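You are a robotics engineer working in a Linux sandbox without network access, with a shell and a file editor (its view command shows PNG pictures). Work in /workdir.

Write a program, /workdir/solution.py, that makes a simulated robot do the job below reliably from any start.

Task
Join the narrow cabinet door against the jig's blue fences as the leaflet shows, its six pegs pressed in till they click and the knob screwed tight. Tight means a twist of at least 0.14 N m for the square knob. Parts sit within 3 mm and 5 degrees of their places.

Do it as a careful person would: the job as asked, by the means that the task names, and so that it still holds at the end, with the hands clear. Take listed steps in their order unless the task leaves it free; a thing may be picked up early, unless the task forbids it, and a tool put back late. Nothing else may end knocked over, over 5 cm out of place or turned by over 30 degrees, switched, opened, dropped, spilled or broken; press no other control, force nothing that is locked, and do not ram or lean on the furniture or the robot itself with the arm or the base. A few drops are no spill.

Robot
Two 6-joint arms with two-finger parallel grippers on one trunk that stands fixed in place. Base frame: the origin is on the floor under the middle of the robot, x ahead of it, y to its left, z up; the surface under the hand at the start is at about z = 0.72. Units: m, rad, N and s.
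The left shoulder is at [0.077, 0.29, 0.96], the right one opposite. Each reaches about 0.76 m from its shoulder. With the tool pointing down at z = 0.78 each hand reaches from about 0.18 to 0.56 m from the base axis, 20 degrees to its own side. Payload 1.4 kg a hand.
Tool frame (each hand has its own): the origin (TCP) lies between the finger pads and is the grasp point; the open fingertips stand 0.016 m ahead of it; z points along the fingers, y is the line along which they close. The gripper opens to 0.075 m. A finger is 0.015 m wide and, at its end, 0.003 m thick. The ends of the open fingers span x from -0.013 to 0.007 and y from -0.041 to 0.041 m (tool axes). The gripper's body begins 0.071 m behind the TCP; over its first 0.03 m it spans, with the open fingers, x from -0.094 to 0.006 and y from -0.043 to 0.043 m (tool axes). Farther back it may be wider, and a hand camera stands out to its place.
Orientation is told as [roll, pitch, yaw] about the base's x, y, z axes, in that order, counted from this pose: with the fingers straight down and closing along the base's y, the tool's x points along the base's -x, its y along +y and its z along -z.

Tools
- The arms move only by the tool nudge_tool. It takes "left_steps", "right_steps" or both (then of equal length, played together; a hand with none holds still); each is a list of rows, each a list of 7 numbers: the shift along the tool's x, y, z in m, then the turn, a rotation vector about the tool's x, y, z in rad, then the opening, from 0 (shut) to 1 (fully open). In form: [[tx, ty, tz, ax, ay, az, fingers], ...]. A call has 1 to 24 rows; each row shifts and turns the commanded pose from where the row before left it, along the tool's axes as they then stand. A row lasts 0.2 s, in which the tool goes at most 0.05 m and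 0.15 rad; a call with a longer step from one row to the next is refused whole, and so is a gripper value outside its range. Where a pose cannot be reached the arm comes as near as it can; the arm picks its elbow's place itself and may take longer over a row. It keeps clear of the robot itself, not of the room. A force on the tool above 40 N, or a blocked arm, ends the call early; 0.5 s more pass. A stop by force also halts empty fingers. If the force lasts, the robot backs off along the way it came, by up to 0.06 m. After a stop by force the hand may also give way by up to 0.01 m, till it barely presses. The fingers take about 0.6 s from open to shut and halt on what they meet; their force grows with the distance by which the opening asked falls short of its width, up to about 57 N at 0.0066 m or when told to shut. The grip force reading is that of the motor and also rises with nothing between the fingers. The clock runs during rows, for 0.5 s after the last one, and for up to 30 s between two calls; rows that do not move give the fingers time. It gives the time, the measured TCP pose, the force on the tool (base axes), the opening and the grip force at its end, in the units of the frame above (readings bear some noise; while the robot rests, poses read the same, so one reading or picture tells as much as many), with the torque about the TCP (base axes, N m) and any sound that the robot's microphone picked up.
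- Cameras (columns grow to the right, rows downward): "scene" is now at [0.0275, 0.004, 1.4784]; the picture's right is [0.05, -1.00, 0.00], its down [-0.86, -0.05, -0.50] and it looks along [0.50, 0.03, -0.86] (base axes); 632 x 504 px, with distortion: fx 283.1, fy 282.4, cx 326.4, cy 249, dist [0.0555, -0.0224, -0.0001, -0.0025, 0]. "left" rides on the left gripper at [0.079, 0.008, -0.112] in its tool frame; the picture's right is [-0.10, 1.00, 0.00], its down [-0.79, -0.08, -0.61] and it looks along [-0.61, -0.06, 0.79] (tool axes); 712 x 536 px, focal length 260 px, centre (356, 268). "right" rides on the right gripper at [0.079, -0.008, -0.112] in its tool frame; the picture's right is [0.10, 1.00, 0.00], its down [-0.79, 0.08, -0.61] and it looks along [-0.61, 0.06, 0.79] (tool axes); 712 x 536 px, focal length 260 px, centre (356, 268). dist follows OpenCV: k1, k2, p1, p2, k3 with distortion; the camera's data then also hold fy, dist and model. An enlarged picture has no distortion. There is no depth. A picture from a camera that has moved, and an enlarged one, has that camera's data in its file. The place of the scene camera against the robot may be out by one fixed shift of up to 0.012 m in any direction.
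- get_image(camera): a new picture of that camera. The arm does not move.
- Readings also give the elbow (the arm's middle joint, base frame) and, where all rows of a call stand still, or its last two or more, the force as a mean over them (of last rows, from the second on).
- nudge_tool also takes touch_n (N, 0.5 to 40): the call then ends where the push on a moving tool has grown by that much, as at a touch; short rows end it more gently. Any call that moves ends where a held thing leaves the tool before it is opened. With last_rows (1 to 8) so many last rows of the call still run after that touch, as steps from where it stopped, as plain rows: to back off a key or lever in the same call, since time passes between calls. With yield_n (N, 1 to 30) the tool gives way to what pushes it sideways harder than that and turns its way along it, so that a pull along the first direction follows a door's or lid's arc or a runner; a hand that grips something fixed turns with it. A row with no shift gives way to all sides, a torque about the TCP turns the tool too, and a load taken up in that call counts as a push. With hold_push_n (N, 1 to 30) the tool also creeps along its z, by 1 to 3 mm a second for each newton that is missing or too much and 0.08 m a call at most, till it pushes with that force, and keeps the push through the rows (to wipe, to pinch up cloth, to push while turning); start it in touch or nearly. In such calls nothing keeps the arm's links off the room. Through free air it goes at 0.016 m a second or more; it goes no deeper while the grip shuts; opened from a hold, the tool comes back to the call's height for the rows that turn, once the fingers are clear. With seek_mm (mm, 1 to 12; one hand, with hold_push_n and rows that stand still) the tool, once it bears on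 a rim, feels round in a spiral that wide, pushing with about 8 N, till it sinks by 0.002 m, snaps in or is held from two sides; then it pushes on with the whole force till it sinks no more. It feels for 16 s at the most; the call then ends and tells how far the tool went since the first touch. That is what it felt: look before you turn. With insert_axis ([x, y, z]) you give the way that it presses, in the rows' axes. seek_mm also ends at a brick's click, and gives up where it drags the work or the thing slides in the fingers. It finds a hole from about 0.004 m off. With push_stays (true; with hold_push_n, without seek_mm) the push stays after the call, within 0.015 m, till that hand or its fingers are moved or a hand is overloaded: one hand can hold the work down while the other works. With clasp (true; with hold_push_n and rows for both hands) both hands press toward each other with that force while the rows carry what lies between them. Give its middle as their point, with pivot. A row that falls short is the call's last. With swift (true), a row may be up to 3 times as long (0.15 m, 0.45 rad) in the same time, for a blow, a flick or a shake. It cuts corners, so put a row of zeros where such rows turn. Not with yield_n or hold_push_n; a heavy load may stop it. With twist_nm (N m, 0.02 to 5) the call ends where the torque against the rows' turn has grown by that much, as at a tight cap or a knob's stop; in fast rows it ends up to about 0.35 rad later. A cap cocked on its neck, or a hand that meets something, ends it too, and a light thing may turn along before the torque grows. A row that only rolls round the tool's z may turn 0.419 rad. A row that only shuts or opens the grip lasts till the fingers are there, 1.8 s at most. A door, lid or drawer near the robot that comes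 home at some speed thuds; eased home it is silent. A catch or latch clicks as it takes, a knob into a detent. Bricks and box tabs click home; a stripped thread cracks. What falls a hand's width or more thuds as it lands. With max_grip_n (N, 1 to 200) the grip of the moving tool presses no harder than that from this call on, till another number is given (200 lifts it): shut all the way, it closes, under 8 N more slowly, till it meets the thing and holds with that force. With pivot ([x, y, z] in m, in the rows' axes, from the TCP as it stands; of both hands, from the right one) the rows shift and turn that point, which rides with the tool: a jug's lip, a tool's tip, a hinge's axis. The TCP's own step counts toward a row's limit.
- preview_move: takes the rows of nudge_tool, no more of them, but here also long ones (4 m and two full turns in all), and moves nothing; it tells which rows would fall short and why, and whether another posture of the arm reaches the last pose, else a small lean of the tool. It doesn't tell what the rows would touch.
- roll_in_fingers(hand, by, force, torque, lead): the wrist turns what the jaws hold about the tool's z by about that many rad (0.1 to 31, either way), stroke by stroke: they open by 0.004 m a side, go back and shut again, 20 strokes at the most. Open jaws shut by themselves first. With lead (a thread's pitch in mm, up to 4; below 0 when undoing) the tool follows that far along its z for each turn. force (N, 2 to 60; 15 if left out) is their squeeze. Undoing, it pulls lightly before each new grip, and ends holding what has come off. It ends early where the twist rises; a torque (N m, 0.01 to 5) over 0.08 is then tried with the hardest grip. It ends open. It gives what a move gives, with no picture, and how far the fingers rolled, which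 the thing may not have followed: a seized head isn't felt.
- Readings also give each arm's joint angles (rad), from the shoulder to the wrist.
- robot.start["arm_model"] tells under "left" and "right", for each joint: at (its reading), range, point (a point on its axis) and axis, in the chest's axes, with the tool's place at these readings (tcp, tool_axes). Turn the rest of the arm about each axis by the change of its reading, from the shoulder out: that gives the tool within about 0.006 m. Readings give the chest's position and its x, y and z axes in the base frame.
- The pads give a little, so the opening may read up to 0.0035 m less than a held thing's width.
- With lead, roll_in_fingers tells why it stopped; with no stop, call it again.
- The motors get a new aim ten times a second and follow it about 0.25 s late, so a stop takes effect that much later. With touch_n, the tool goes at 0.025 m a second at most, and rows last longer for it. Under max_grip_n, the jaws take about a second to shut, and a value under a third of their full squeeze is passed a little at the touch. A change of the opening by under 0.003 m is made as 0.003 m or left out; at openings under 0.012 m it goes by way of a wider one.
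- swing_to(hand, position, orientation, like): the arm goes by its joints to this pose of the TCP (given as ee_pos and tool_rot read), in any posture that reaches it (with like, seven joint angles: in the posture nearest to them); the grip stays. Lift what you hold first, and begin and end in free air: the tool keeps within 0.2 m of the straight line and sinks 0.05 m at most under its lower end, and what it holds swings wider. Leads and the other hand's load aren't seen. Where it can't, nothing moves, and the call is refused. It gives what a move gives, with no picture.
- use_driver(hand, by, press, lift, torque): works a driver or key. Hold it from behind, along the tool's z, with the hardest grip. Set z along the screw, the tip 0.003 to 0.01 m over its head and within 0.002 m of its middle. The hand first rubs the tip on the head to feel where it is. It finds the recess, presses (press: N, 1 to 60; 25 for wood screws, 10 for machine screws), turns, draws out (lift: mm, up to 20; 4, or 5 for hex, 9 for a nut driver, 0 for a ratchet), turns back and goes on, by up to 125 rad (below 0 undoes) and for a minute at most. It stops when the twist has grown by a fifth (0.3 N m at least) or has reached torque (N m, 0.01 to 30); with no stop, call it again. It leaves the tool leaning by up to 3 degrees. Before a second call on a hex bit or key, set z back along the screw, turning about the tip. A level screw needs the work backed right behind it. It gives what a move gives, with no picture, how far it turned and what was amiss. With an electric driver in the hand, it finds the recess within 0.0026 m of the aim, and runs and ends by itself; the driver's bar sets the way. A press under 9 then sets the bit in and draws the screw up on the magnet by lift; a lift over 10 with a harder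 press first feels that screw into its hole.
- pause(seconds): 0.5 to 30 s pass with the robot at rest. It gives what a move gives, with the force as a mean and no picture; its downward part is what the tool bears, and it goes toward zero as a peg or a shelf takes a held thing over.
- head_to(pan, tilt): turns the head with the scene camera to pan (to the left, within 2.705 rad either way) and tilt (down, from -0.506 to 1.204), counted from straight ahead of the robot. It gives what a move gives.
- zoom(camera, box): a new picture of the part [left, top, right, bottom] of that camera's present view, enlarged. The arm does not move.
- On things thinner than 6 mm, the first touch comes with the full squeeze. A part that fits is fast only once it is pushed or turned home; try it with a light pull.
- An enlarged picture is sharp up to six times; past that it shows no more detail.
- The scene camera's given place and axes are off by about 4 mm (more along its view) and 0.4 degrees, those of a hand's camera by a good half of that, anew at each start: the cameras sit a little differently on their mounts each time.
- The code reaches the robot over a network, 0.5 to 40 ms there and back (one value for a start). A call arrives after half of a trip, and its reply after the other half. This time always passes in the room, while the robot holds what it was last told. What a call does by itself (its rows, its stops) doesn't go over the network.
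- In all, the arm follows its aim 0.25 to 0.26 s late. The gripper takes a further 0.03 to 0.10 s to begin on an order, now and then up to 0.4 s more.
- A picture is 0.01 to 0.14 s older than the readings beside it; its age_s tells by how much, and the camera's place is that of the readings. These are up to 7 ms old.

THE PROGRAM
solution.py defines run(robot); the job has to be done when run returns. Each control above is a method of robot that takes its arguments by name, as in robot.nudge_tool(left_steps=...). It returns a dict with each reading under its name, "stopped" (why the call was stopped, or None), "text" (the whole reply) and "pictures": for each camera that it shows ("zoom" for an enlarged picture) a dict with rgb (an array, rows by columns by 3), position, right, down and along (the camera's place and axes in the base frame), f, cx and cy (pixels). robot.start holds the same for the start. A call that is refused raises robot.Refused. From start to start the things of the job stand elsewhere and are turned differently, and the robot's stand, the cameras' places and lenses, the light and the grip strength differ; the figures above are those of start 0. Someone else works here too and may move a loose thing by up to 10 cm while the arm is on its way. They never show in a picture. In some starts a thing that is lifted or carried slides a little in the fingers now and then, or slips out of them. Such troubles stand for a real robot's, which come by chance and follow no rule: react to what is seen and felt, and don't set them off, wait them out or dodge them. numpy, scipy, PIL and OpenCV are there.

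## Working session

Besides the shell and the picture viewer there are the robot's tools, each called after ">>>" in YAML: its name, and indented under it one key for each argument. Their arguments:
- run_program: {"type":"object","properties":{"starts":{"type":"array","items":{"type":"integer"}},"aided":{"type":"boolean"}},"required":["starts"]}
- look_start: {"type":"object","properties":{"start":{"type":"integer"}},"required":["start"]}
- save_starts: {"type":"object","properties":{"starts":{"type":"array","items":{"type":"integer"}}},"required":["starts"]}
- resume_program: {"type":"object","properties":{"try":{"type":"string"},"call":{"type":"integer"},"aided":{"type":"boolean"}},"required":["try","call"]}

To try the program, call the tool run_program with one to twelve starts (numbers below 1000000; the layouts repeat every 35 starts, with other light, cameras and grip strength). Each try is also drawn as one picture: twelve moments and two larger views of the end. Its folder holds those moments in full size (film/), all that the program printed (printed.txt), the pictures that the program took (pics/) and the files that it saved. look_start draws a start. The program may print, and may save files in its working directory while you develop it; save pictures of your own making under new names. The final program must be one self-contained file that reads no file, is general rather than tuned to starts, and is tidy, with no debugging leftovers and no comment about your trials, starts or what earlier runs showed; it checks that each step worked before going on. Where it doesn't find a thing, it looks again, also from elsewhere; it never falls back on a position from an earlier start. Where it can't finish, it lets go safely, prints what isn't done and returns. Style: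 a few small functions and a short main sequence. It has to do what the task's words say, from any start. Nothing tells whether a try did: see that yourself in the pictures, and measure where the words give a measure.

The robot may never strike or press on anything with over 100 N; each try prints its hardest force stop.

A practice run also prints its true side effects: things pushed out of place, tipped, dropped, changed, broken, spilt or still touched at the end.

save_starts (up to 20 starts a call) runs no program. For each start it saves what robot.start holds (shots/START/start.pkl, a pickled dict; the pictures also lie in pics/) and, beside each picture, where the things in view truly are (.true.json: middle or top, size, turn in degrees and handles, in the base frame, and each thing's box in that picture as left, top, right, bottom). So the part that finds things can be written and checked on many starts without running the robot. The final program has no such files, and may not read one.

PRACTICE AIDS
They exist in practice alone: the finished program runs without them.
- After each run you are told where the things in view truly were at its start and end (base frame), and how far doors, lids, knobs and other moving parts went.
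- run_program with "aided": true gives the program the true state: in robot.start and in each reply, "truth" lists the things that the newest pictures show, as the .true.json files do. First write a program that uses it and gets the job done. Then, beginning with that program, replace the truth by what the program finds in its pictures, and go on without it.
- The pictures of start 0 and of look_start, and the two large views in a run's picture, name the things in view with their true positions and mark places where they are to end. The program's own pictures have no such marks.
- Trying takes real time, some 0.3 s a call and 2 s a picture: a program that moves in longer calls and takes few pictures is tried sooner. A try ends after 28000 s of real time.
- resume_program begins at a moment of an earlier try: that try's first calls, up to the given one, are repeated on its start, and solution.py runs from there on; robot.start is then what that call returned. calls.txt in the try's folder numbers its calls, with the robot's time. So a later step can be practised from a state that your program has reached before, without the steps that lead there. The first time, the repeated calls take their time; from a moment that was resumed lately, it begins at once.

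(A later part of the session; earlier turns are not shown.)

```bash
cd /workdir; cat src/30_find.py src/40_arm.py
```

```text
# ---------------------------------------------------------------- finding things with the head camera

REGION = box(0.17, 0.83, -0.6, 0.6, TABLE, TABLE + 0.03)
CELL = 0.0025


def mosaic(tiles):
    """Enlarged pictures from one place, joined into one picture."""
    f = np.mean([tile["f"] for tile in tiles])
    corners = [((0, 0), tile["rgb"].shape[1::-1]) - np.array([tile["cx"], tile["cy"]]) for tile in tiles]
    corners = np.vstack([c * f / tile["f"] for c, tile in zip(corners, tiles)])
    centre, size = -corners.min(0), tuple(int(n) for n in np.ptp(corners, axis=0))
    total, weight = 0, 1e-6
    for tile in tiles:
        scale = f / tile["f"]
        warp = np.c_[scale * np.eye(2), centre - scale * np.array([tile["cx"], tile["cy"]])]
        inner = np.pad(np.ones(np.array(tile["rgb"].shape[:2]) - 6, np.uint8), 3)
        share = cv2.warpAffine(cv2.distanceTransform(inner, cv2.DIST_L1, 3).clip(0, 12), warp, size)[..., None]
        total = total + share * cv2.warpAffine(tile["rgb"], warp, size, flags=cv2.INTER_CUBIC)
        weight = weight + share
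    return Picture({**tiles[0], "rgb": np.uint8(total / weight), "f": f, "cx": centre[0], "cy": centre[1]})


class Overview:
    """A picture of the table from high up, and the search for things in it."""

    def __init__(self, picture, camera, cover):
        self.picture, self.camera, self.cover, self.maps = picture, camera, list(cover), {}
        self.xs, self.ys = (np.arange(REGION[0, k] - 0.03, REGION[-1, k], CELL / 2) for k in (0, 1))

    def open_view(self):
        """Which pixels no cover takes up."""
        mask = np.uint8(self.picture.rgb.any(2))
        for thing in self.cover:
            for solid in thing.shape.solids:
                corners = self.picture.pixels(self.camera, apply(thing.pose, solid))
                cv2.fillConvexPoly(mask, cv2.convexHull(np.int32(corners.clip(-9999, 9999))), 0)
        return cv2.erode(mask, np.ones((5, 5)))

    def edge_map(self, height):
        """Seen from straight above at this height: how near each cell is to an edge, for eight directions."""
        if height not in self.maps:
            points = np.stack(np.broadcast_arrays(self.xs, self.ys[:, None], TABLE + height), -1)
            pixels = self.picture.pixels(self.camera, points).astype(np.float32)
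            dx, dy, facing = gradients(cv2.remap(self.picture.tone, pixels, None, cv2.INTER_LINEAR))
            strength = ((np.hypot(dx, dy) - 0.012) / 0.04).clip(0, 1)
            near = np.array([cv2.blur(cv2.dilate(strength * way, np.ones((3, 3))), (3, 3)) for way in facing])
            near = np.where(cv2.remap(self.open_view, pixels, None, cv2.INTER_NEAREST), near, 0.2)
            self.maps[height] = np.pad(np.uint16(100 * near[:, ::2, ::2]), ((0, 0), (160, 160), (160, 160)))
        return self.maps[height]

    def candidates(self, kind, count):
        """The poses on the table in which the outer edges of the shape's upper faces lie best on edges."""
        shape = SHAPES[kind]
        beside = (shape.points[:, None] + ring(0.0025, 0, corners=4)[:4]) * (1, 1, 0)
        rims = np.all([shape.distance(beside + z * UP) > 0 for z in (0.0095, 0.018)], 0)
        upper = np.maximum(shape.one[:, 2], shape.other[:, 2]) > 0.99
        sides = [np.flatnonzero(upper & rim) for rim in rims.T]
        sides = np.array([side[np.linspace(0, len(side) - 1, 16).astype(int)] for side in sides])
        heights = np.array([0.0125, 0.019, 0.0245])[np.digitize(shape.points[sides, 2], (0.016, 0.022))]
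        rows, columns = len(self.ys[::2]), len(self.xs[::2])
        best, best_yaw = np.zeros((rows, columns)), np.zeros((rows, columns))
        limit = {"jig": 0.2, "knob": np.pi / 4}.get(kind, np.pi / 2)
        for yaw in np.arange(-limit, limit, 0.0035 / shape.radius):
            offsets = np.round(apply(flat(0, 0, 0, yaw), shape.points[sides])[..., :2] / CELL).astype(int) + 160
            facing = facing_of(apply(flat(0, 0, 0, yaw + np.pi / 2), shape.tangents[sides]))
            score = np.prod([sum((self.edge_map(height)[k, j:j + rows, i:i + columns] for (i, j), k, height in zip(*side)), 100)
                             for side in zip(offsets, facing, heights)], 0, float)
            best_yaw[score > best] = yaw
            best = np.maximum(best, score)
        for _ in range(count):
            j, i = np.unravel_index(best.argmax(), best.shape)
            cv2.circle(best, (int(i), int(j)), 7, 0, -1)
            yield flat(self.xs[2 * i], self.ys[2 * j], TABLE, best_yaw[j, i])

    def fit(self, kind, T, root, doubt=FIXED, more_cover=()):
        return Fit([self.picture], self.camera, np.eye(4), doubt, [(Thing(kind, T), root)], [*self.cover, *more_cover])

    def find_jig(self):
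        """Finds the jig and, by its known size, the true height and tilt of the camera."""
        fits = [self.fit("jig", T, sliding(0.008, 0.015), spread(0, 0, 0.008, 0.006, 0.006, 0)).search().refine()
                for T in self.candidates("jig", 4)]
        fit = max(fits, key=lambda fit: fit.matches[0])
        self.camera, self.maps = fit.keep(), {}
        return fit.things[0]

    def find_leaflet(self, jig):
        fits = [self.fit("leaflet", jig.pose @ flat(x, y), sliding(0.025, 0.12)).search().refine()
                for x in (0.07, 0.11, 0.15) for y in (-0.21, -0.16, -0.11)]
        return max(fits, key=lambda fit: fit.matches[0]).kept()

    def find_parts(self, wanted, known):
        """The best matches, as many of each kind as wanted, that overlap neither each other nor known things."""
        options, eye = [], self.camera[:3, 3]
        for kind in set(wanted):
            root = sliding(0.002, 0.002 / SHAPES[kind].radius)
            for T in self.candidates(kind, wanted.count(kind) + len(known) + 7):
                ray = T[:3, 3] + 0.016 * UP - eye
                ground = min(BOARD, ground_under(ray_at(eye, ray, BOARD + 0.016), known))
                T = pose(ray_at(eye, ray, ground + 0.016) - 0.016 * UP, T[:3, :3])
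                options += [self.fit(kind, T @ flat(0, 0, 0, yaw), root).refine().kept()
                            for yaw in ((0, np.pi) if kind == "stile" else (0,))]
        found = []
        for thing in sorted(options, key=lambda t: -t.match * t.shape.radius ** 0.15):
            if thing.kind.endswith("rail") and (thing.kind == "knob rail") != self.has_stud(thing):
                continue
            if (thing.match > 0.5 and [t.kind for t in found].count(thing.kind) < wanted.count(thing.kind)
                    and not any(overlap(thing, other) for other in found + known)):
                found.append(thing)
        return found

    def still_there(self, thing, things):
        """Whether the thing lies about where it did; its pose is then made exact."""
        others = [other for other in things if other is not thing]
        fit = self.fit(thing.kind, thing.pose, sliding(0.003, 0.003 / thing.shape.radius), more_cover=others).search().refine()
        thing.pose = fit.poses()[1]
        return fit.matches[0] > 0.6

    def has_stud(self, rail):
        spots = apply(rail.pose, np.vstack([ring(radius, z) for radius in (0.5, 1.5, 3) for z in (19, 23, 27)]) / 1000)
        pixels = self.picture.pixels(self.camera, spots).astype(np.float32)
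        tones = cv2.remap(self.picture.tone, pixels[None], None, cv2.INTER_LINEAR)[0]
        return np.ptp(tones, axis=0).max() > 0.25

    def hue(self):
        """Red over green and green over blue, judged against the grey table."""
        tone = np.log(cv2.GaussianBlur(self.picture.rgb.astype(np.float32), (0, 0), 0.8) + 8)
        hue = tone[..., :2] - tone[..., 1:]
        return hue - np.median(hue[(norm(hue) < 0.25) & (self.open_view > 0)], 0)

    def table_edge(self, start, outward):
        """Where the grey of the table, or the view of it, ends on the way outward from the start."""
        across = np.cross(UP, outward) * np.linspace(-0.14, 0.14, 40)[:, None]
        line = start + np.outer(np.arange(0, 0.35, 0.002), outward)
        pixels = self.picture.pixels(self.camera, line[:, None] + across).astype(np.float32)
        other = np.where(self.open_view, self.hue.sum(2) > 0.17, 1).astype(np.float32)
        off = cv2.remap(other, pixels, None, cv2.INTER_NEAREST, borderValue=1).mean(1) > 0.8
        return line[np.r_[off[:-1], True].argmax()]

    def walnut(self):
        """How much each pixel has the pegs' colour."""
        hue = self.hue
        return ((hue[..., 0] - 0.7 * np.abs(hue[..., 1] - 0.5 * hue[..., 0]) - 0.04) / 0.13).clip(0, 1) * self.open_view

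    def blobs(self, distance):
        """How much each pixel is the middle of a walnut spot as large as a peg's head at this distance."""
        size = 0.007 * self.picture.f / distance
        return size, cv2.GaussianBlur(self.walnut, (0, 0), 0.5 * size) - cv2.GaussianBlur(self.walnut, (0, 0), 1.6 * size)

    def find_pegs(self, count, known):
        (size, blobs), found = self.blobs(self.camera[2, 3] - TABLE), []
        for _ in range(count + 20):
            row, column = np.unravel_index(blobs.argmax(), blobs.shape)
            if blobs[row, column] < 0.2:
                break
            cv2.circle(blobs, (int(column), int(row)), int(1.8 * size), 0, -1)
            peg = self.peg_at(np.array([column, row]), known)
            if peg.match > 0.66 and all(norm(peg.place - other.place) > 0.011 for other in found + known):
                found.append(peg)
        return sorted(found, key=lambda peg: -peg.match)[:count]

    def peg_near(self, place, known):
        size, blobs = self.blobs(norm(place - self.camera[:3, 3]))
        pixels = np.stack(np.indices(blobs.shape)[::-1], -1)
        blobs = blobs * np.exp(-(norm(pixels - self.picture.pixels(self.camera, place)) / size / 2) ** 2)
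        return self.peg_at(pixels[np.unravel_index(blobs.argmax(), blobs.shape)], known)

    def peg_at(self, pixel, known):
        """The peg that best explains the colour and the edges around this pixel."""
        options = map(self.walnut_likeness, peg_poses(self.camera[:3, 3], self.ray(pixel), known))
        options = [(likeness - 0.25 * (T[2, 2] < 0.9 and T[2, 3] > BOARD + 0.01), T) for likeness, T in options]
        pegs = []
        for likeness, T in sorted(options, key=lambda pair: -pair[0])[:3]:
            pegs.append(self.fit("peg", T, sliding(0.001, 0.1), more_cover=known).refine((4, 3, 2)).kept())
            pegs[-1].match = 0.6 * likeness + 0.4 * pegs[-1].match
        return max(pegs, key=lambda peg: peg.match)

    def ray(self, pixel):
        return self.camera[:3, :3] @ np.r_[(pixel - self.picture.centre) / self.picture.f, 1]

    def walnut_likeness(self, T):
        """How well the outline of a peg near this pose covers the colour, and the pose shifted to fit best."""
        solids = SHAPES["peg"].solids[:1 if T[2, 2] > 0.9 else 2]
        middle = self.picture.pixels(self.camera, T[:3, 3])
        scale = norm(T[:3, 3] - self.camera[:3, 3]) / self.picture.f / 0.0004
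        outline = np.zeros((100, 100), np.float32)
        for solid in solids:
            corners = (self.picture.pixels(self.camera, apply(T, solid)) - middle) * scale + 49.5
            cv2.fillConvexPoly(outline, cv2.convexHull(np.int32(corners.round())), 1)
        patch = cv2.warpAffine(self.walnut, np.c_[scale * np.eye(2), 59.5 - scale * middle], (120, 120))
        _, likeness, _, corner = cv2.minMaxLoc(cv2.matchTemplate(patch, outline, cv2.TM_CCOEFF_NORMED))
        ray = self.ray(middle + (np.array(corner) - 10) / scale)
        return likeness, pose(ray_at(self.camera[:3, 3], ray, T[2, 3]), T[:3, :3])


def ray_at(eye, ray, height):
    return eye + ray * (height - eye[2]) / ray[2]


def ground_under(place, things):
    """The height of the highest surface at this place."""
    line = np.c_[np.tile(place[:2], (40, 1)), TABLE + 0.001 * np.arange(40) + 0.0005]
    inside = np.any([thing.shape.distance(apply(inverse(thing.pose), line)) < 0 for thing in things], 0)
    return line[inside, 2].max(initial=TABLE - 0.0005) + 0.0005


def peg_poses(eye, ray, known):
    """How a peg that is seen along this ray may rest: lying, on its head, or in a hole of the holder."""
    ground = ground_under(ray_at(eye, ray, TABLE + 0.007), known)
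    ground = ground_under(ray_at(eye, ray, ground + 0.007), known)
    for yaw in np.arange(24) * 15 * DEG:
        yield flat(*ray_at(eye, ray, ground + 0.007), yaw) @ pose(axes=turn((0, -np.pi / 2, 0)))
    yield pose(ray_at(eye, ray, ground + 0.005), FINGERS_DOWN)
    for thing in known:
        for hole in apply(thing.pose, thing.shape.holes):
            if norm(ray_at(eye, ray, hole[2] + 0.005) - hole - 0.005 * UP) < 0.009:
                yield pose(hole + 0.005 * UP)


def overlap(one, other):
    inner = [apply(inverse(b.pose) @ a.pose, a.shape.skin * 0.85 + a.shape.skin.mean(0) * 0.15) for a, b in ((one, other), (other, one))]
    return min(other.shape.distance(inner[0]).min(), one.shape.distance(inner[1]).min()) < -0.001

# ---------------------------------------------------------------- an arm, and how it differs from its readings

JOINTS = [0, 1, 3, 4, 5, 6]
USUAL_ERRORS = np.r_[[0] * 6, 0, 1, 11, 15, [0] * 8, 2.2, 1.3, 0.4, 0.2, 1.2, 0.6, [0] * 6] / 1000
ERROR_SIZES = np.r_[[40] * 6, 4, 4, 8, 8, 9, 9, 9, 15, 15, 1, 1, 1, [0.6] * 6, 1, 1, 1, 3, 3, 3] / 1000
PLAY = 0.0023
FRICTION_LAG = np.array([1.0, 5.5, 5.0, 8.0, 8.0, 8.0]) / 1000
READING_NOISE = np.r_[[0.0003] * 3, [0.001] * 3]


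def read_pose(reply, side):
    return pose(reply[side + "_ee_pos"], Rotation.from_euler("xyz", reply[side + "_tool_rot"]).as_matrix() @ FINGERS_DOWN)


def straight(*corners):
    """Poses close together on straight lines through the corners."""
    poses = [corners[0]]
    for corner in corners[1:]:
        leg = twist_to(poses[-1], corner)
        count = int(max(norm(leg[:3]) / 0.008, norm(leg[3:]) / 0.05)) + 2
        poses += list(twisted(poses[-1], np.outer(np.arange(1, count + 1) / count, leg)))
    return np.array(poses)


class Linkage:
    """The arm's joints, with a Kalman filter on its errors.

    The errors are: six joint offsets, four sags under gravity, the base's shift and tilt, the tool's shift, six
    backlashes, and a twist that holds only near the present pose.  `taut` tells which way each backlash is taken up.
    """

    def __init__(self, start, side):
        model = start["arm_model"][side]
        self.zero, self.limits = np.array(model["at"])[JOINTS], np.array(model["range"])[JOINTS].T + [[0.03], [-0.03]]
        self.limits[0, 2] = 0.36
        self.pivots = np.array(model["point"])[JOINTS] + start["chest position"]
        self.axes = np.array(model["axis"])[JOINTS]
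        self.axes /= norm(self.axes)[:, None]
        self.tool = pose(np.add(model["tcp"], start["chest position"]),
                         Rotation.from_matrix(np.transpose(model["tool_axes"])).as_matrix())
        self.errors, self.covariance, self.taut = USUAL_ERRORS, np.diag(ERROR_SIZES ** 2), np.zeros(6)

    def chain(self, q):
        """The tool's pose as it would be read, its twist for each joint, and the joints' places."""
        T, pivots, axes = pose(np.zeros((*q.shape[:-1], 3))), [], []
        for k, (pivot, axis) in enumerate(zip(self.pivots, self.axes)):
            pivots.append(T[..., :3, :3] @ pivot + T[..., :3, 3])
            axes.append(T[..., :3, :3] @ axis)
            R = turn((q[..., k, None] - self.zero[k]) * axis)
            T = T @ pose(pivot - R @ pivot, R)
        T, pivots, axes = T @ self.tool, np.stack(pivots, -2), np.stack(axes, -2)
        return T, np.concatenate([np.cross(axes, T[..., None, :3, 3] - pivots), axes], -1).swapaxes(-1, -2), pivots

    def gravity(self, q):
        """Roughly the torques that the links' weights put on the four middle joints."""
        T, twists, pivots = self.chain(q)
        centres = [(pivots[..., k, :] + pivots[..., k + 1, :]) / 2 for k in (1, 2, 3)]
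        centres += [pivots[..., 5, :], (T @ (-0.044, 0, -0.09, 1))[..., :3]]
        weights = 9.81 * np.array([1.3, 1.0, 0.45, 0.4, 0.6])
        return np.stack([sum(w * (np.cross(UP, c - pivots[..., j, :]) * twists[..., 3:, j]).sum(-1)
                             for c, w in zip(centres[j - 1:], weights[j - 1:])) for j in range(1, 5)], -1)

    def true(self, q):
        """The tool's true pose at these readings, and its twists for each error."""
        torques = self.gravity(q)
        bent = q + self.errors[:6]
        bent[..., 1:5] += self.errors[6:10] * torques
        T, twists, _ = self.chain(bent)
        slope = np.zeros((*q.shape[:-1], 6, len(self.errors)))
        slope[..., :6], slope[..., 6:10] = twists, twists[..., 1:5] * torques[..., None, :]
        slope[..., :5, 10:15], slope[..., :3, 15:18] = np.eye(5), T[..., :3, :3]
        slope[..., 18:24], slope[..., 24:] = -twists * self.taut, np.eye(6)
        for k in (0, 1):
            slope[..., :3, 13 + k] = np.cross(np.eye(3)[k], T[..., :3, 3] - self.pivots[0])
        return twisted(T, slope[..., 10:] @ self.errors[10:]), slope

    def solve(self, targets, seed=None, rounds=18):
        """The readings that bring the tool to the targets, and by how much (m) they miss."""
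        if seed is None:
            wrist = targets[..., :3, 3] - 0.19 * targets[..., :3, 2] - self.pivots[0]
            seed = np.zeros((*targets.shape[:-2], 6)) + (0, 0.6, 1.6, 0.6, 1.57, 0)
            seed[..., 0] = self.axes[0, 2] * np.arctan2(wrist[..., 1], wrist[..., 0])
        q, scale = np.zeros((*targets.shape[:-2], 6)) + seed, np.r_[1, 1, 1, 0.15, 0.15, 0.15]
        for _ in range(rounds):
            T, slope = self.true(q)
            miss, twists = twist_to(T, targets) * scale, slope[..., :6] * scale[:, None]
            if norm(miss).max() < 2e-5:
                break
            pull = np.einsum("...ij,...i->...j", twists, miss)
            free = ~((q <= self.limits[0]) & (pull < 0) | (q >= self.limits[1]) & (pull > 0))
            twists = twists * free[..., None, :]
            damping = (2e-5 + 0.2 * norm(miss) ** 2 / (norm(miss) + 0.01))[..., None, None] * np.eye(6)
            step = np.linalg.solve(twists.swapaxes(-1, -2) @ twists + damping, (pull * free)[..., None])[..., 0]
            q = (q + step).clip(*self.limits)
        return q, norm(miss)

    def forget_local(self, travel):
        kept = np.r_[np.ones(24), np.full(6, np.exp(-travel / 0.15))]
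        self.errors = self.errors * kept
        self.covariance = self.covariance * np.outer(kept, kept) + np.diag((1 - kept ** 2) * ERROR_SIZES ** 2)

    def doubt(self, q):
        slope = self.true(q)[1]
        return np.linalg.cholesky(slope @ self.covariance @ slope.T + np.diag(READING_NOISE ** 2))

    def learn(self, q, fit):
        """Takes in what a fit that began with doubt(q) has found out about the tool's pose."""
        gain = self.covariance @ self.true(q)[1].T @ np.linalg.inv(fit.roots[0]).T
        self.errors = self.errors + gain @ fit.guess[:6]
        self.covariance = self.covariance - gain @ (np.eye(6) - np.linalg.inv(fit.information)[:6, :6]) @ gain.T


class Arm(Linkage):
    def __init__(self, robot, side):
        super().__init__(robot.start, side)
        self.robot, self.side, self.sign = robot, side, 1 if side == "left" else -1
        self.q, self.opening, self.held, self.hold = self.zero, 0.075, None, None
        self.parking = pose((0.15, 0.55 * self.sign, 1.02), tool_axes(0.9 * self.sign, 0))
        self.view = Picture(robot.start["pictures"][side])
        self.note(robot.start)
        self.command = self.read
        self.mount = inverse(self.read) @ self.view.told

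    def note(self, reply):
        self.reply, self.read = reply, read_pose(reply, self.side)
        self.width, self.force = reply[self.side + "_width"], np.array(reply[self.side + "_ft_force"])
        q = self.readings_for(self.read, np.array(reply[self.side + "_joint angles"])[JOINTS])
        self.forget_local(0.25 * norm(q - self.q))
        self.q, self.taut = q, (self.taut + (q - self.q) / PLAY).clip(-1, 1)

    def readings_for(self, T, q, damping=1e-3):
        for _ in range(2):
            there, twists, _ = self.chain(q)
            q = q + np.linalg.solve(twists.T @ twists + damping * np.eye(6), twists.T @ twist_to(there, T))
        return q

    @property
    def pose(self):
        return self.true(self.q)[0]

    def send(self, commands, **options):
        """Plays poses, as the robot would read them, row by row; tells whether all were played."""
        self.stopped = None
        for first in range(0, len(commands), 24):
            poses = np.array([self.command, *commands[first:first + 24]])
            steps = twist_to(np.eye(4), inverse(poses[:-1]) @ poses[1:])
            rows = [[*step, float(self.opening / 0.075)] for step in steps.tolist()]
            self.note(self.robot.nudge_tool(**{self.side + "_steps": rows}, **options))
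            self.command = poses[-1]
            if self.reply["stopped"]:
                self.stopped = self.reply
                self.swing(self.read)
                return False
        return True

    def play(self, commands, pace, **options):
        """Goes through these joint commands, easing in and out."""
        poses = np.array([self.command, *self.chain(np.array(commands))[0]])
        legs = twist_to(poses[:-1], poses[1:])
        time = np.r_[0, np.cumsum(np.maximum(norm(legs[:, :3]) / 0.046, norm(legs[:, 3:]) / 0.138) / pace + 1e-9)]
        count = int(np.ceil(time[-1] + 1.2))
        speeds = np.minimum(np.minimum(np.arange(count) + 0.6, np.arange(count)[::-1] * 0.5 + 0.25), 1)
        at = np.interp(np.cumsum(speeds) / speeds.sum() * time[-1], time, np.arange(len(time)))
        leg = at.astype(int).clip(0, len(legs) - 1)
        poses = twisted(poses[leg], legs[leg] * (at - leg)[:, None])
        return self.send([*poses, poses[-1]], **options)

    @property
    def lead(self):
        """How far each joint's command is ahead of its reading."""
        return self.readings_for(self.command, self.q, 1e-7) - self.q

    def follow(self, path, pace, **options):
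        """Goes through these joint readings, with each joint's command ahead by its friction and backlash."""
        lead, taut, commands = self.lead, self.taut, []
        for q, step in zip(path, np.diff([self.q, *path], axis=0)):
            lead, taut = (lead + 6 * step).clip(-FRICTION_LAG, FRICTION_LAG), (taut + step / PLAY).clip(-1, 1)
            commands.append(q + lead + (taut - self.taut) * self.errors[18:24])
        arrived = self.play(commands, pace, **options)
        if arrived:
            self.taut = taut
        return arrived

    def move(self, *targets, pace=0.4, **options):
        """Straight lines of the tool through the targets."""
        path, miss = self.solve(straight(self.pose, *targets)[1:], self.q)
        if miss.max() > 0.006:
            raise Trouble("the way is out of reach")
        return self.follow(path, pace, **options)

    def shift(self, by, stride=0.003, **options):
        """A small move by the three big joints alone, which stick and slip less than those of the wrist."""
        slope, count = self.true(self.q)[1][:3, :3], int(norm(by) / stride) + 1
        step = np.r_[np.linalg.solve(slope.T @ slope + 2e-4 * np.eye(3), slope.T @ by), 0, 0, 0]
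        way = np.sign(step) * (np.abs(step) > 0.0005)
        start = self.q + way * FRICTION_LAG + np.abs(way) * (way - self.taut) * self.errors[18:24]
        before = self.pose
        arrived = self.send(self.chain(start + np.outer(np.r_[1:count + 1, count] / count, step))[0], **options)
        debug("shift", self, by, before, step)
        return arrived

    def miss(self, target, point=(0, 0, 0)):
        """The way from a point that rides on the tool to where it is with the tool at the target."""
        return apply(target, point) - apply(self.pose, point)

    def settle(self, target, point=(0, 0, 0), tolerance=0.0006, tries=4):
        """Small corrections till the point is in its place; the height matters less."""
        if norm(twist_to(self.pose, target)[3:]) > 0.025:
            self.move(target, pace=0.2)
        for _ in range(tries):
            if norm(self.miss(target, point) * (1, 1, 0.5)) > tolerance:
                self.shift(self.miss(target, point))

    def bearing(self, point):
        """Where a point that rides on the tool is, with the links bent by the upward force on it."""
        twists = self.true(self.q)[1][:3, 1:5]
        return apply(self.pose, point) + twists @ (USUAL_ERRORS[6:10] * twists[2] * max(0.0, self.force[2] - 1))

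    def press(self, point, spot, force):
        """Drives a point of the tool straight down to the spot, or till it pushes this hard; tells whether it clicked."""
        command, clicked = self.q + self.lead, False
        for _ in range(60):
            miss = spot - self.bearing(point)
            debug("press", self, miss)
            if miss[2] > 0 or self.force[2] > force or clicked:
                break
            slope, by = self.true(self.q)[1][:3, :3], np.r_[miss[:2].clip(-0.002, 0.002) / 2, -0.001 - self.force[2].clip(0, 8) / 8000]
            command[:3] += np.linalg.solve(slope.T @ slope + 2e-4 * np.eye(3), slope.T @ by)
            if not self.send([self.chain(command)[0]] * 2):
                raise Trouble("the hand was stopped while it pressed")
            clicked = "click" in self.reply.get("heard", "")
        self.play([self.q], 0.5)
        return clicked

    def grip(self, opening, **options):
        self.opening = min(opening, 0.075)
        self.send([self.command] * 2, **options)

    def swing(self, T):
        """Goes by the robot's own way to a pose as it is read, which also renews the record of the command."""
        self.note(self.robot.swing_to(
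            hand=self.side, position=T[:3, 3].tolist(), like=np.insert(self.q, 2, 0).tolist(),
            orientation=Rotation.from_matrix(T[:3, :3] @ FINGERS_DOWN).as_euler("xyz").tolist()))
        self.command = T

    def picture(self, points=None, margin=0.02):
        """A picture of the hand's camera, enlarged around the points if there are any."""
        if points is None:
            return Picture(self.robot.get_image(camera=self.side)["pictures"][self.side])
        view, camera = self.view, self.pose @ self.mount
        pixels = view.pixels(camera, points).clip(0, view.size)
        half = np.ptp(pixels, axis=0) / 2 + margin * view.f / norm(points.mean(0) - camera[:3, 3])
        half = view.size / 2 * np.clip((2 * half / view.size).max(), 1 / 6, 1)
        middle = ((pixels.min(0) + pixels.max(0)) / 2).clip(half, view.size - half)
        return Picture(self.robot.zoom(camera=self.side, box=np.r_[middle - half, middle + half].tolist())["pictures"]["zoom"])

    def find_mount(self):
        """The open fingertips show how the camera sits on the hand."""
        picture = self.picture(apply(self.pose, OPEN_TIPS.points), 0.008)
        fit = Fit([picture], self.mount, np.eye(4), spread(*[0.0025] * 3, *[0.004] * 3),
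                  [(Thing("tips", np.eye(4), OPEN_TIPS), FIXED)]).search().refine()
        if fit.matches[0] > 0.8:
            self.mount = fit.keep()
        return fit.matches[0] > 0.8
```

```bash
cd /workdir; cat src/50_bench.py; cat src/80_pegs.py src/89_work.py
```

```text
# ---------------------------------------------------------------- the bench and what lies on it

PARTS = ["stile", "stile", "rail", "rail", "knob rail", "panel", "panel", "knob", "holder"] + ["peg"] * 6
TIP_SIDES = [(5.5, 16), (-5.2, 15), (-23.2, -6), (-70, -61), (6, -61), (6, -6)]


def finger_points():
    """Points on the edges of the finger on the +y side when shut, with the room that each needs."""
    corners = np.array([(x, np.interp(-z, (-16, 6, 61), (3.2, 6, 26)), z) for x, z in TIP_SIDES])
    shares = [np.linspace(0, 1, n, endpoint=False)[:, None] for n in (4, 8, 6, 1, 6, 8)]
    outer = np.vstack([a + (b - a) * share for a, b, share in zip(corners, np.roll(corners, -1, 0), shares)])
    points = np.vstack([outer, outer * (1, 0, 1)]) / 1000
    return points, np.interp(-points[:, 2], (0, 0.05), (0.0, 0.003))


FINGER_POINTS, FINGER_ROOM = finger_points()
BODY_POINTS = np.array([(x, y, z) for x in (-94, -60, -25, 6) for y in np.linspace(-43, 43, 7) for z in (-71, -101)]) / 1000
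STALK_POINTS = np.array([(79, 0, -114), (60, 0, -119), (40, 0, -124), (20, 0, -129), (-44, 0, -140), (-44, 0, -190)]) / 1000
STALK_ROOM = [0.017, 0.01, 0.01, 0.01, 0.045, 0.055]


def hand_points(opening):
    finger = FINGER_POINTS + (0, opening / 2, 0)
    return (np.vstack([finger, finger * (1, -1, 1), BODY_POINTS, STALK_POINTS]),
            np.r_[FINGER_ROOM, FINGER_ROOM, np.full(len(BODY_POINTS), 0.003), STALK_ROOM])


def clearance(poses, points, room, things):
    """For each pose, the least gap between the points that ride on it and the things; up to 3 cm."""
    gaps = np.full(len(poses), 0.03)
    for thing in things:
        relative = inverse(thing.pose) @ poses
        near = np.flatnonzero(thing.shape.distance(relative[:, :3, 3]) < norm(points).max() + 0.06)
        spots = apply(relative[near], points)
        rooms = np.broadcast_to(room, spots.shape[:2])
        low, high = thing.shape.bounds
        rows, columns = np.nonzero(np.maximum(low - spots, spots - high).max(-1) - rooms < 0.03)
        np.minimum.at(gaps, near[rows], thing.shape.distance(spots[rows, columns]) - rooms[rows, columns])
    return gaps


def block(kind, *bounds):
    return Thing(kind, np.eye(4), Shape([box(*np.multiply(bounds, 1000))], step=500))


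BASE_PLATE = block("base plate", -1, 0.19, -0.45, 0.45, 0.81, 0.92)


def plate_gaps(arm, q):
    """The room between the hand and the robot's own base plate, which the robot judges by its readings."""
    return clearance(arm.chain(q)[0], *hand_points(0.05), [BASE_PLATE])


class Bench:
    """What is known about the table, the things on it and the arms."""

    def __init__(self, robot):
        self.robot, self.arms = robot, [Arm(robot, "left"), Arm(robot, "right")]
        self.loose, self.joined, self.active = [], [], None
        for arm in self.arms:
            arm.swing(arm.parking)
        robot.head_to(pan=0.0, tilt=1.04)
        self.scene = Picture(robot.get_image(camera="scene")["pictures"]["scene"])
        picture = self.head_picture()
        view = Overview(picture, picture.told, [TRUNK])
        self.jig = view.find_jig()
        if self.jig.match < 0.6:
            raise Trouble("the jig is not in sight")
        self.leaflet, self.head = view.find_leaflet(self.jig), view.camera
        self.left = view.table_edge(apply(self.jig.pose, (-0.05, 0.05, 0)), (0, 1, 0))[1]
        self.furnish()
        self.find_loose(Overview(picture, self.head, [TRUNK, self.leaflet]))
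        self.front = min(apply(thing.pose, thing.shape.skin)[:, 0].min() for thing in self.things)

    def furnish(self):
        self.table = block("table", -1, 2, -2, 2, 0, TABLE)
        self.furniture = [self.leaflet, block("chest", self.jig.place[0] - 0.14, 2, self.left, 2, 0, TABLE + 0.125)]

    @property
    def things(self):
        """All that stands on the table."""
        return [thing for thing in (self.jig, *self.joined, *self.loose) if all(thing is not arm.held for arm in self.arms)]

    def head_zoom(self, points):
        pixels = self.scene.pixels(self.scene.told, points)
        middle = (pixels.min(0) + pixels.max(0)) / 2
        half = self.scene.size / 2 * max(1 / 6, ((np.ptp(pixels, axis=0) + 8) / self.scene.size).max())
        return self.robot.zoom(camera="scene", box=np.r_[middle - half, middle + half].tolist())["pictures"]["zoom"]

    def head_picture(self):
        tiles = itertools.product(((0.17, 0.45), (0.45, 0.83)), ((-0.6, -0.19), (-0.19, 0.19), (0.19, 0.6)))
        return mosaic([self.head_zoom(box(*xs, *ys, TABLE, TABLE)) for xs, ys in tiles])

    def missing(self):
        return list((Counter(PARTS) - Counter(thing.kind for thing in self.joined + self.loose)).elements())

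    def find_loose(self, view):
        missing = self.missing()
        self.loose += view.find_parts([kind for kind in missing if kind != "peg"], self.things)
        self.loose += view.find_pegs(missing.count("peg"), self.things)

    def survey(self):
        """Keeps the loose things that are still where they were, and looks for the others anew."""
        self.use(None)
        view = Overview(self.head_picture(), self.head, [TRUNK, self.leaflet])
        self.loose = [thing for thing in self.loose if thing.kind != "peg" and view.still_there(thing, self.things)]
        self.find_loose(view)

    def inspect(self, part, root):
        """Parks the hands and measures a part against the jig in an enlarged picture of the head camera."""
        self.use(None)
        picture = Picture(self.head_zoom(apply(self.jig.pose, box(-0.165, 0.02, -0.35, 0.024, 0.012, 0.03))))
        others = [thing for thing in self.joined if thing is not part and thing.kind != "peg"]
        loose = [(part, root), (self.jig, FIXED)] + [(thing, self.looseness(thing)) for thing in others]
        fit = Fit([picture], self.head, np.eye(4), spread(0.0005, 0.0005, 0, 0, 0, 0), [(part, root)], self.things_but(part)).search()
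        part.pose = fit.poses()[1]
        fit = Fit([picture], self.head, np.eye(4), spread(0.0005, 0.0005, 0.0005, 0, 0, 0.001), loose).refine((4, 3, 3, 2))
        debug("inspect", fit, part)
        if fit.matches[0] < 0.5:
            raise Trouble(f"the {part.kind} is not where it should be")
        fit.keep()

    def any(self, kind):
        """A loose thing of this kind."""
        for thing in self.loose:
            if thing.kind == kind:
                return thing
        raise Trouble(f"no {kind} is in sight")

    def things_but(self, *these):
        return [thing for thing in self.things if all(thing is not other for other in these)]

    def use(self, arm):
        """Only one arm at a time is over the table."""
        if self.active not in (None, arm):
            other, here = self.active, self.active.pose
            other.follow(other.solve(straight(here, shifted(here, UP * max(0.0, TABLE + 0.16 - here[2, 3]))), other.q)[0], 0.8)
            other.swing(other.parking)
        self.active = arm

    def gaps(self, tools, opening, ignore=(), held=None, hold=None):
        """How far the hand, and what it holds, stays from everything at each of these poses."""
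        obstacles = self.things_but(*ignore) + self.furniture + [self.table]
        gaps = clearance(tools, *hand_points(opening), obstacles)
        if held is not None:
            gaps = np.minimum(gaps, clearance(tools, apply(inverse(hold), held.shape.skin), 0.0, obstacles))
        return gaps

    def travel(self, arm, target):
        """Lifts the hand just enough to pass over everything, and brings it to the target."""
        self.use(arm)
        here, best = arm.pose, (0.0, None)
        if arm.solve(target)[1] > 0.003:
            raise Trouble("the place is out of reach")
        for lift in (0.0, 0.015, 0.03, 0.05, 0.08, 0.12, 0.18):
            ends = [shifted(T, UP * max(0.0, min(here[2, 3], target[2, 3]) + lift - T[2, 3])) for T in (here, target)]
            up, down = arm.solve(straight(here, ends[0]), arm.q)[0], arm.solve(straight(ends[1], target))[0]
            across = np.linspace(up[-1], down[0], int(np.abs(down[0] - up[-1]).max() / 0.025) + 2)
            tools = arm.true(across)[0]
            tools[:, 2, 3] = np.maximum(tools[:, 2, 3], np.linspace(tools[0, 2, 3], tools[-1, 2, 3], len(tools)))
            path = np.vstack([up, arm.solve(tools, across, 5)[0], down])
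            tools = arm.true(path)[0]
            gaps = self.gaps(tools, max(arm.opening, arm.width), held=arm.held, hold=arm.hold)
            gaps = np.minimum(gaps, plate_gaps(arm, path) + 0.005)
            gap = gaps[len(up):-len(down)].min()
            legs_free = gaps[:len(up)].min() > min(0, gaps[0]) - 0.002 and gaps[-len(down):].min() > 0
            if legs_free and gap > best[0] and np.abs(np.diff(path, axis=0)).max() < 0.3:
                best = gap, path
            if best[0] > 0.012:
                break
        if best[0] < 0.002:
            raise Trouble("there is no free way")
        if not arm.follow(best[1], 0.6 if arm.held else 0.9):
            raise Trouble("the hand was stopped on its way")

    def look(self, arm, focus=None, root=FIXED, close=None):
        """Fits the things in the hand's picture, and in one enlarged around the close points; the arm learns from it.

        Tells how well the focus matched.
        """
        self.picture = arm.picture()
        pictures = [self.picture] + ([] if close is None else [arm.picture(close, 0.012)])
        tool, loose = arm.pose, [(focus, root)] if focus else []
        for thing in self.things:
            seen = self.picture.within(self.picture.pixels(tool @ arm.mount, apply(thing.pose, thing.shape.points))).mean()
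            size = thing.shape.radius * self.picture.f / norm(thing.place - tool[:3, 3])
            if thing is not focus and seen > 0.05 and size > 20:
                loose.append((thing, FIXED))
        cover = [self.leaflet, *gripper_things(tool, arm.width)]
        if arm.held:
            arm.held.pose = tool @ inverse(arm.hold)
            cover.append(arm.held)
        rough = Fit(pictures, tool, arm.mount, arm.doubt(arm.q), loose, cover).search()
        loose = [(thing, root if thing in (focus, self.jig) else self.looseness(thing)) for thing, root in loose]
        fit = Fit(pictures, tool, arm.mount, arm.doubt(arm.q), loose, cover)
        fit.guess[:len(rough.guess)] = rough.guess
        fit.refine()
        debug("look", fit, arm, focus)
        if fit.overall < 0.45:
            return 0.0
        arm.learn(arm.q, fit)
        if focus and fit.matches[0] > 0.45:
            focus.pose = fit.poses()[1]
        return fit.matches[0] if focus else fit.overall

    def looseness(self, thing):
        shift = 0.0005 if thing in self.joined else 0.001
        return sliding(shift, min(0.03, 0.6 * shift / thing.shape.radius))

    def calibrate(self, arm):
        """A few looks at the jig from different sides teach the arm its errors."""
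        middle = apply(self.jig.pose, (-0.11, -0.165 + 0.04 * arm.sign, 0))
        ahead = np.arctan2(*(middle - arm.pivots[0])[1::-1])
        views = [((-0.05, 0, 0.17), 0, 12), ((-0.02, 0.05, 0.11), -0.7, 25), ((-0.05, -0.05, 0.1), 0.7, 15),
                 ((-0.03, 0, 0.08), 0, 30)]
        mounted, good = False, 0
        for offset, yaw, tilt in views * 2:
            targets = np.array([pose(middle + offset, tool_axes(ahead + yaw, (tilt + more) * DEG)) for more in range(0, 31, 5)])
            self.travel(arm, targets[(strain(self, arm, targets, 0.075, []) + 0.2 * np.arange(len(targets))).argmin()])
            mounted = mounted or arm.find_mount()
            good += self.look(arm) > 0.6
            if mounted and good == len(views):
                return
        raise Trouble(f"the {arm.side} camera does not match what it sees")

# ---------------------------------------------------------------- the pegs

HOLES = [(x, y) for y in (-0.31, -0.165, -0.02) for x in (-0.03, -0.1)]
PEG_TIP = np.array([0, 0, -0.017])


def stile_at(bench, hole):
    """The stile with this hole, and the hole's mouth on it."""
    place = apply(bench.jig.pose, (*hole, DOOR_TOP - TABLE))
    return min(((part, mouth) for part in bench.joined for mouth in part.shape.holes),
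               key=lambda pair: norm(apply(pair[0].pose, pair[1]) - place))


def line_up(bench, arm, goal, part, spot, tip):
    """Brings the held thing's tip to just above a spot of the part, by looks from close by."""
    for _ in range(5):
        target = pose(apply(part.pose, spot) + 0.003 * UP - tip, goal[:3, :3]) @ arm.hold
        point = apply(inverse(arm.hold), tip)
        arm.settle(target, point, 0.0004, 3)
        close = apply(part.pose, spot) + np.outer((0, 0.015), UP)
        if not bench.look(arm, part, sliding(0.0007, 0.002), close):
            raise Trouble(f"the {part.kind} is not where it was")
        miss = apply(part.pose, spot) - apply(arm.pose, point)
        debug("line", miss * 1000)
        if norm(miss[:2]) < 0.0006:
            break
    return point


def insert_peg(bench, arm, goal, stile, mouth):
    """Presses the held peg into the hole, as deep as the fingers allow, and lets go; tells whether it clicked."""
    peg = arm.held
    bench.travel(arm, shifted(goal @ arm.hold, 0.025 * UP))
    arm.grip(0.0, max_grip_n=200)
    bench.look(arm)
    check_hold(arm)
    arm.move(shifted(goal @ arm.hold, 0.011 * UP), pace=0.3, touch_n=12)
    tip = line_up(bench, arm, goal, stile, mouth, PEG_TIP)
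    clicked = arm.press(tip, apply(stile.pose, mouth) - 0.008 * UP, 20)
    peg.pose = pose(apply(stile.pose, mouth) + 0.009 * UP)
    let_go(arm)
    return clicked


def press_peg(bench, peg, stile, mouth):
    """Presses on the standing peg's head till it sits on the stile."""
    for force in (32, 35, 35):
        top = apply(stile.pose, mouth) + 0.01 * UP
        arm, seated = fingertip_on(bench, top, [peg])
        arm.opening, edge = 0.0, apply(inverse(seated), top)
        bench.travel(arm, shifted(seated, 0.022 * UP))
        proud = peg_height(bench, arm, peg, stile, mouth)
        arm.move(shifted(seated, (proud + 0.004) * UP), pace=0.3)
        arm.settle(shifted(seated, (proud + 0.003) * UP), edge)
        clicked = arm.press(edge, top - 0.01 * UP, force)
        debug("clicked", clicked)
        arm.move(shifted(arm.pose, 0.022 * UP))
        if peg_height(bench, arm, peg, stile, mouth) < 0.0008:
            return
    raise Trouble("the peg does not go home")


def peg_height(bench, arm, peg, stile, mouth):
    """How far the head of the peg in this hole stands off the stile."""
    peg.pose = pose((*apply(stile.pose, mouth)[:2], peg.place[2]))
    root = spread(0.0007, 0.0007, 0.004, 0.02, 0.02, 0)
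    if bench.look(arm, peg, root, apply(peg.pose, peg.shape.points)) < 0.45:
        raise Trouble("the peg is not in its hole")
    debug("proud", (peg.place[2] - 0.005 - DOOR_TOP) * 1000)
    return peg.place[2] - 0.005 - DOOR_TOP


def set_peg(bench, hole):
    stile, mouth = stile_at(bench, hole)
    place = apply(stile.pose, mouth)
    peg = next((peg for peg in bench.loose if norm(peg.place - place - 0.008 * UP) < 0.008 and peg.pose[2, 2] > 0.9), None)
    if peg is None:
        goals = [flat(*place + 0.01 * UP, yaw) for yaw in np.arange(24) * 15 * DEG]
        arm, goal = Route(bench, "peg", goals).fetch()
        peg = arm.held
        insert_peg(bench, arm, goal, stile, mouth)
    press_peg(bench, peg, stile, mouth)
    bench.loose.remove(peg)
    bench.joined.append(peg)

# ---------------------------------------------------------------- the job

def empty_hands(bench):
    """Puts back what a hand still holds, and frees the fingers."""
    for arm in bench.arms:
        if arm.held and arm.width < 0.003:
            arm.held = None
        if arm.held:
            put_down(bench, arm, arm.origin)


def attempt(bench, step, *arguments):
    """Does a step; after a mishap it looks at the table anew and tries again."""
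    for tries_left in range(4, -1, -1):
        try:
            return step(bench, *arguments)
        except (Trouble, bench.robot.Refused):
            debug("trouble")
            if not tries_left:
                raise
        empty_hands(bench)
        bench.survey()
```

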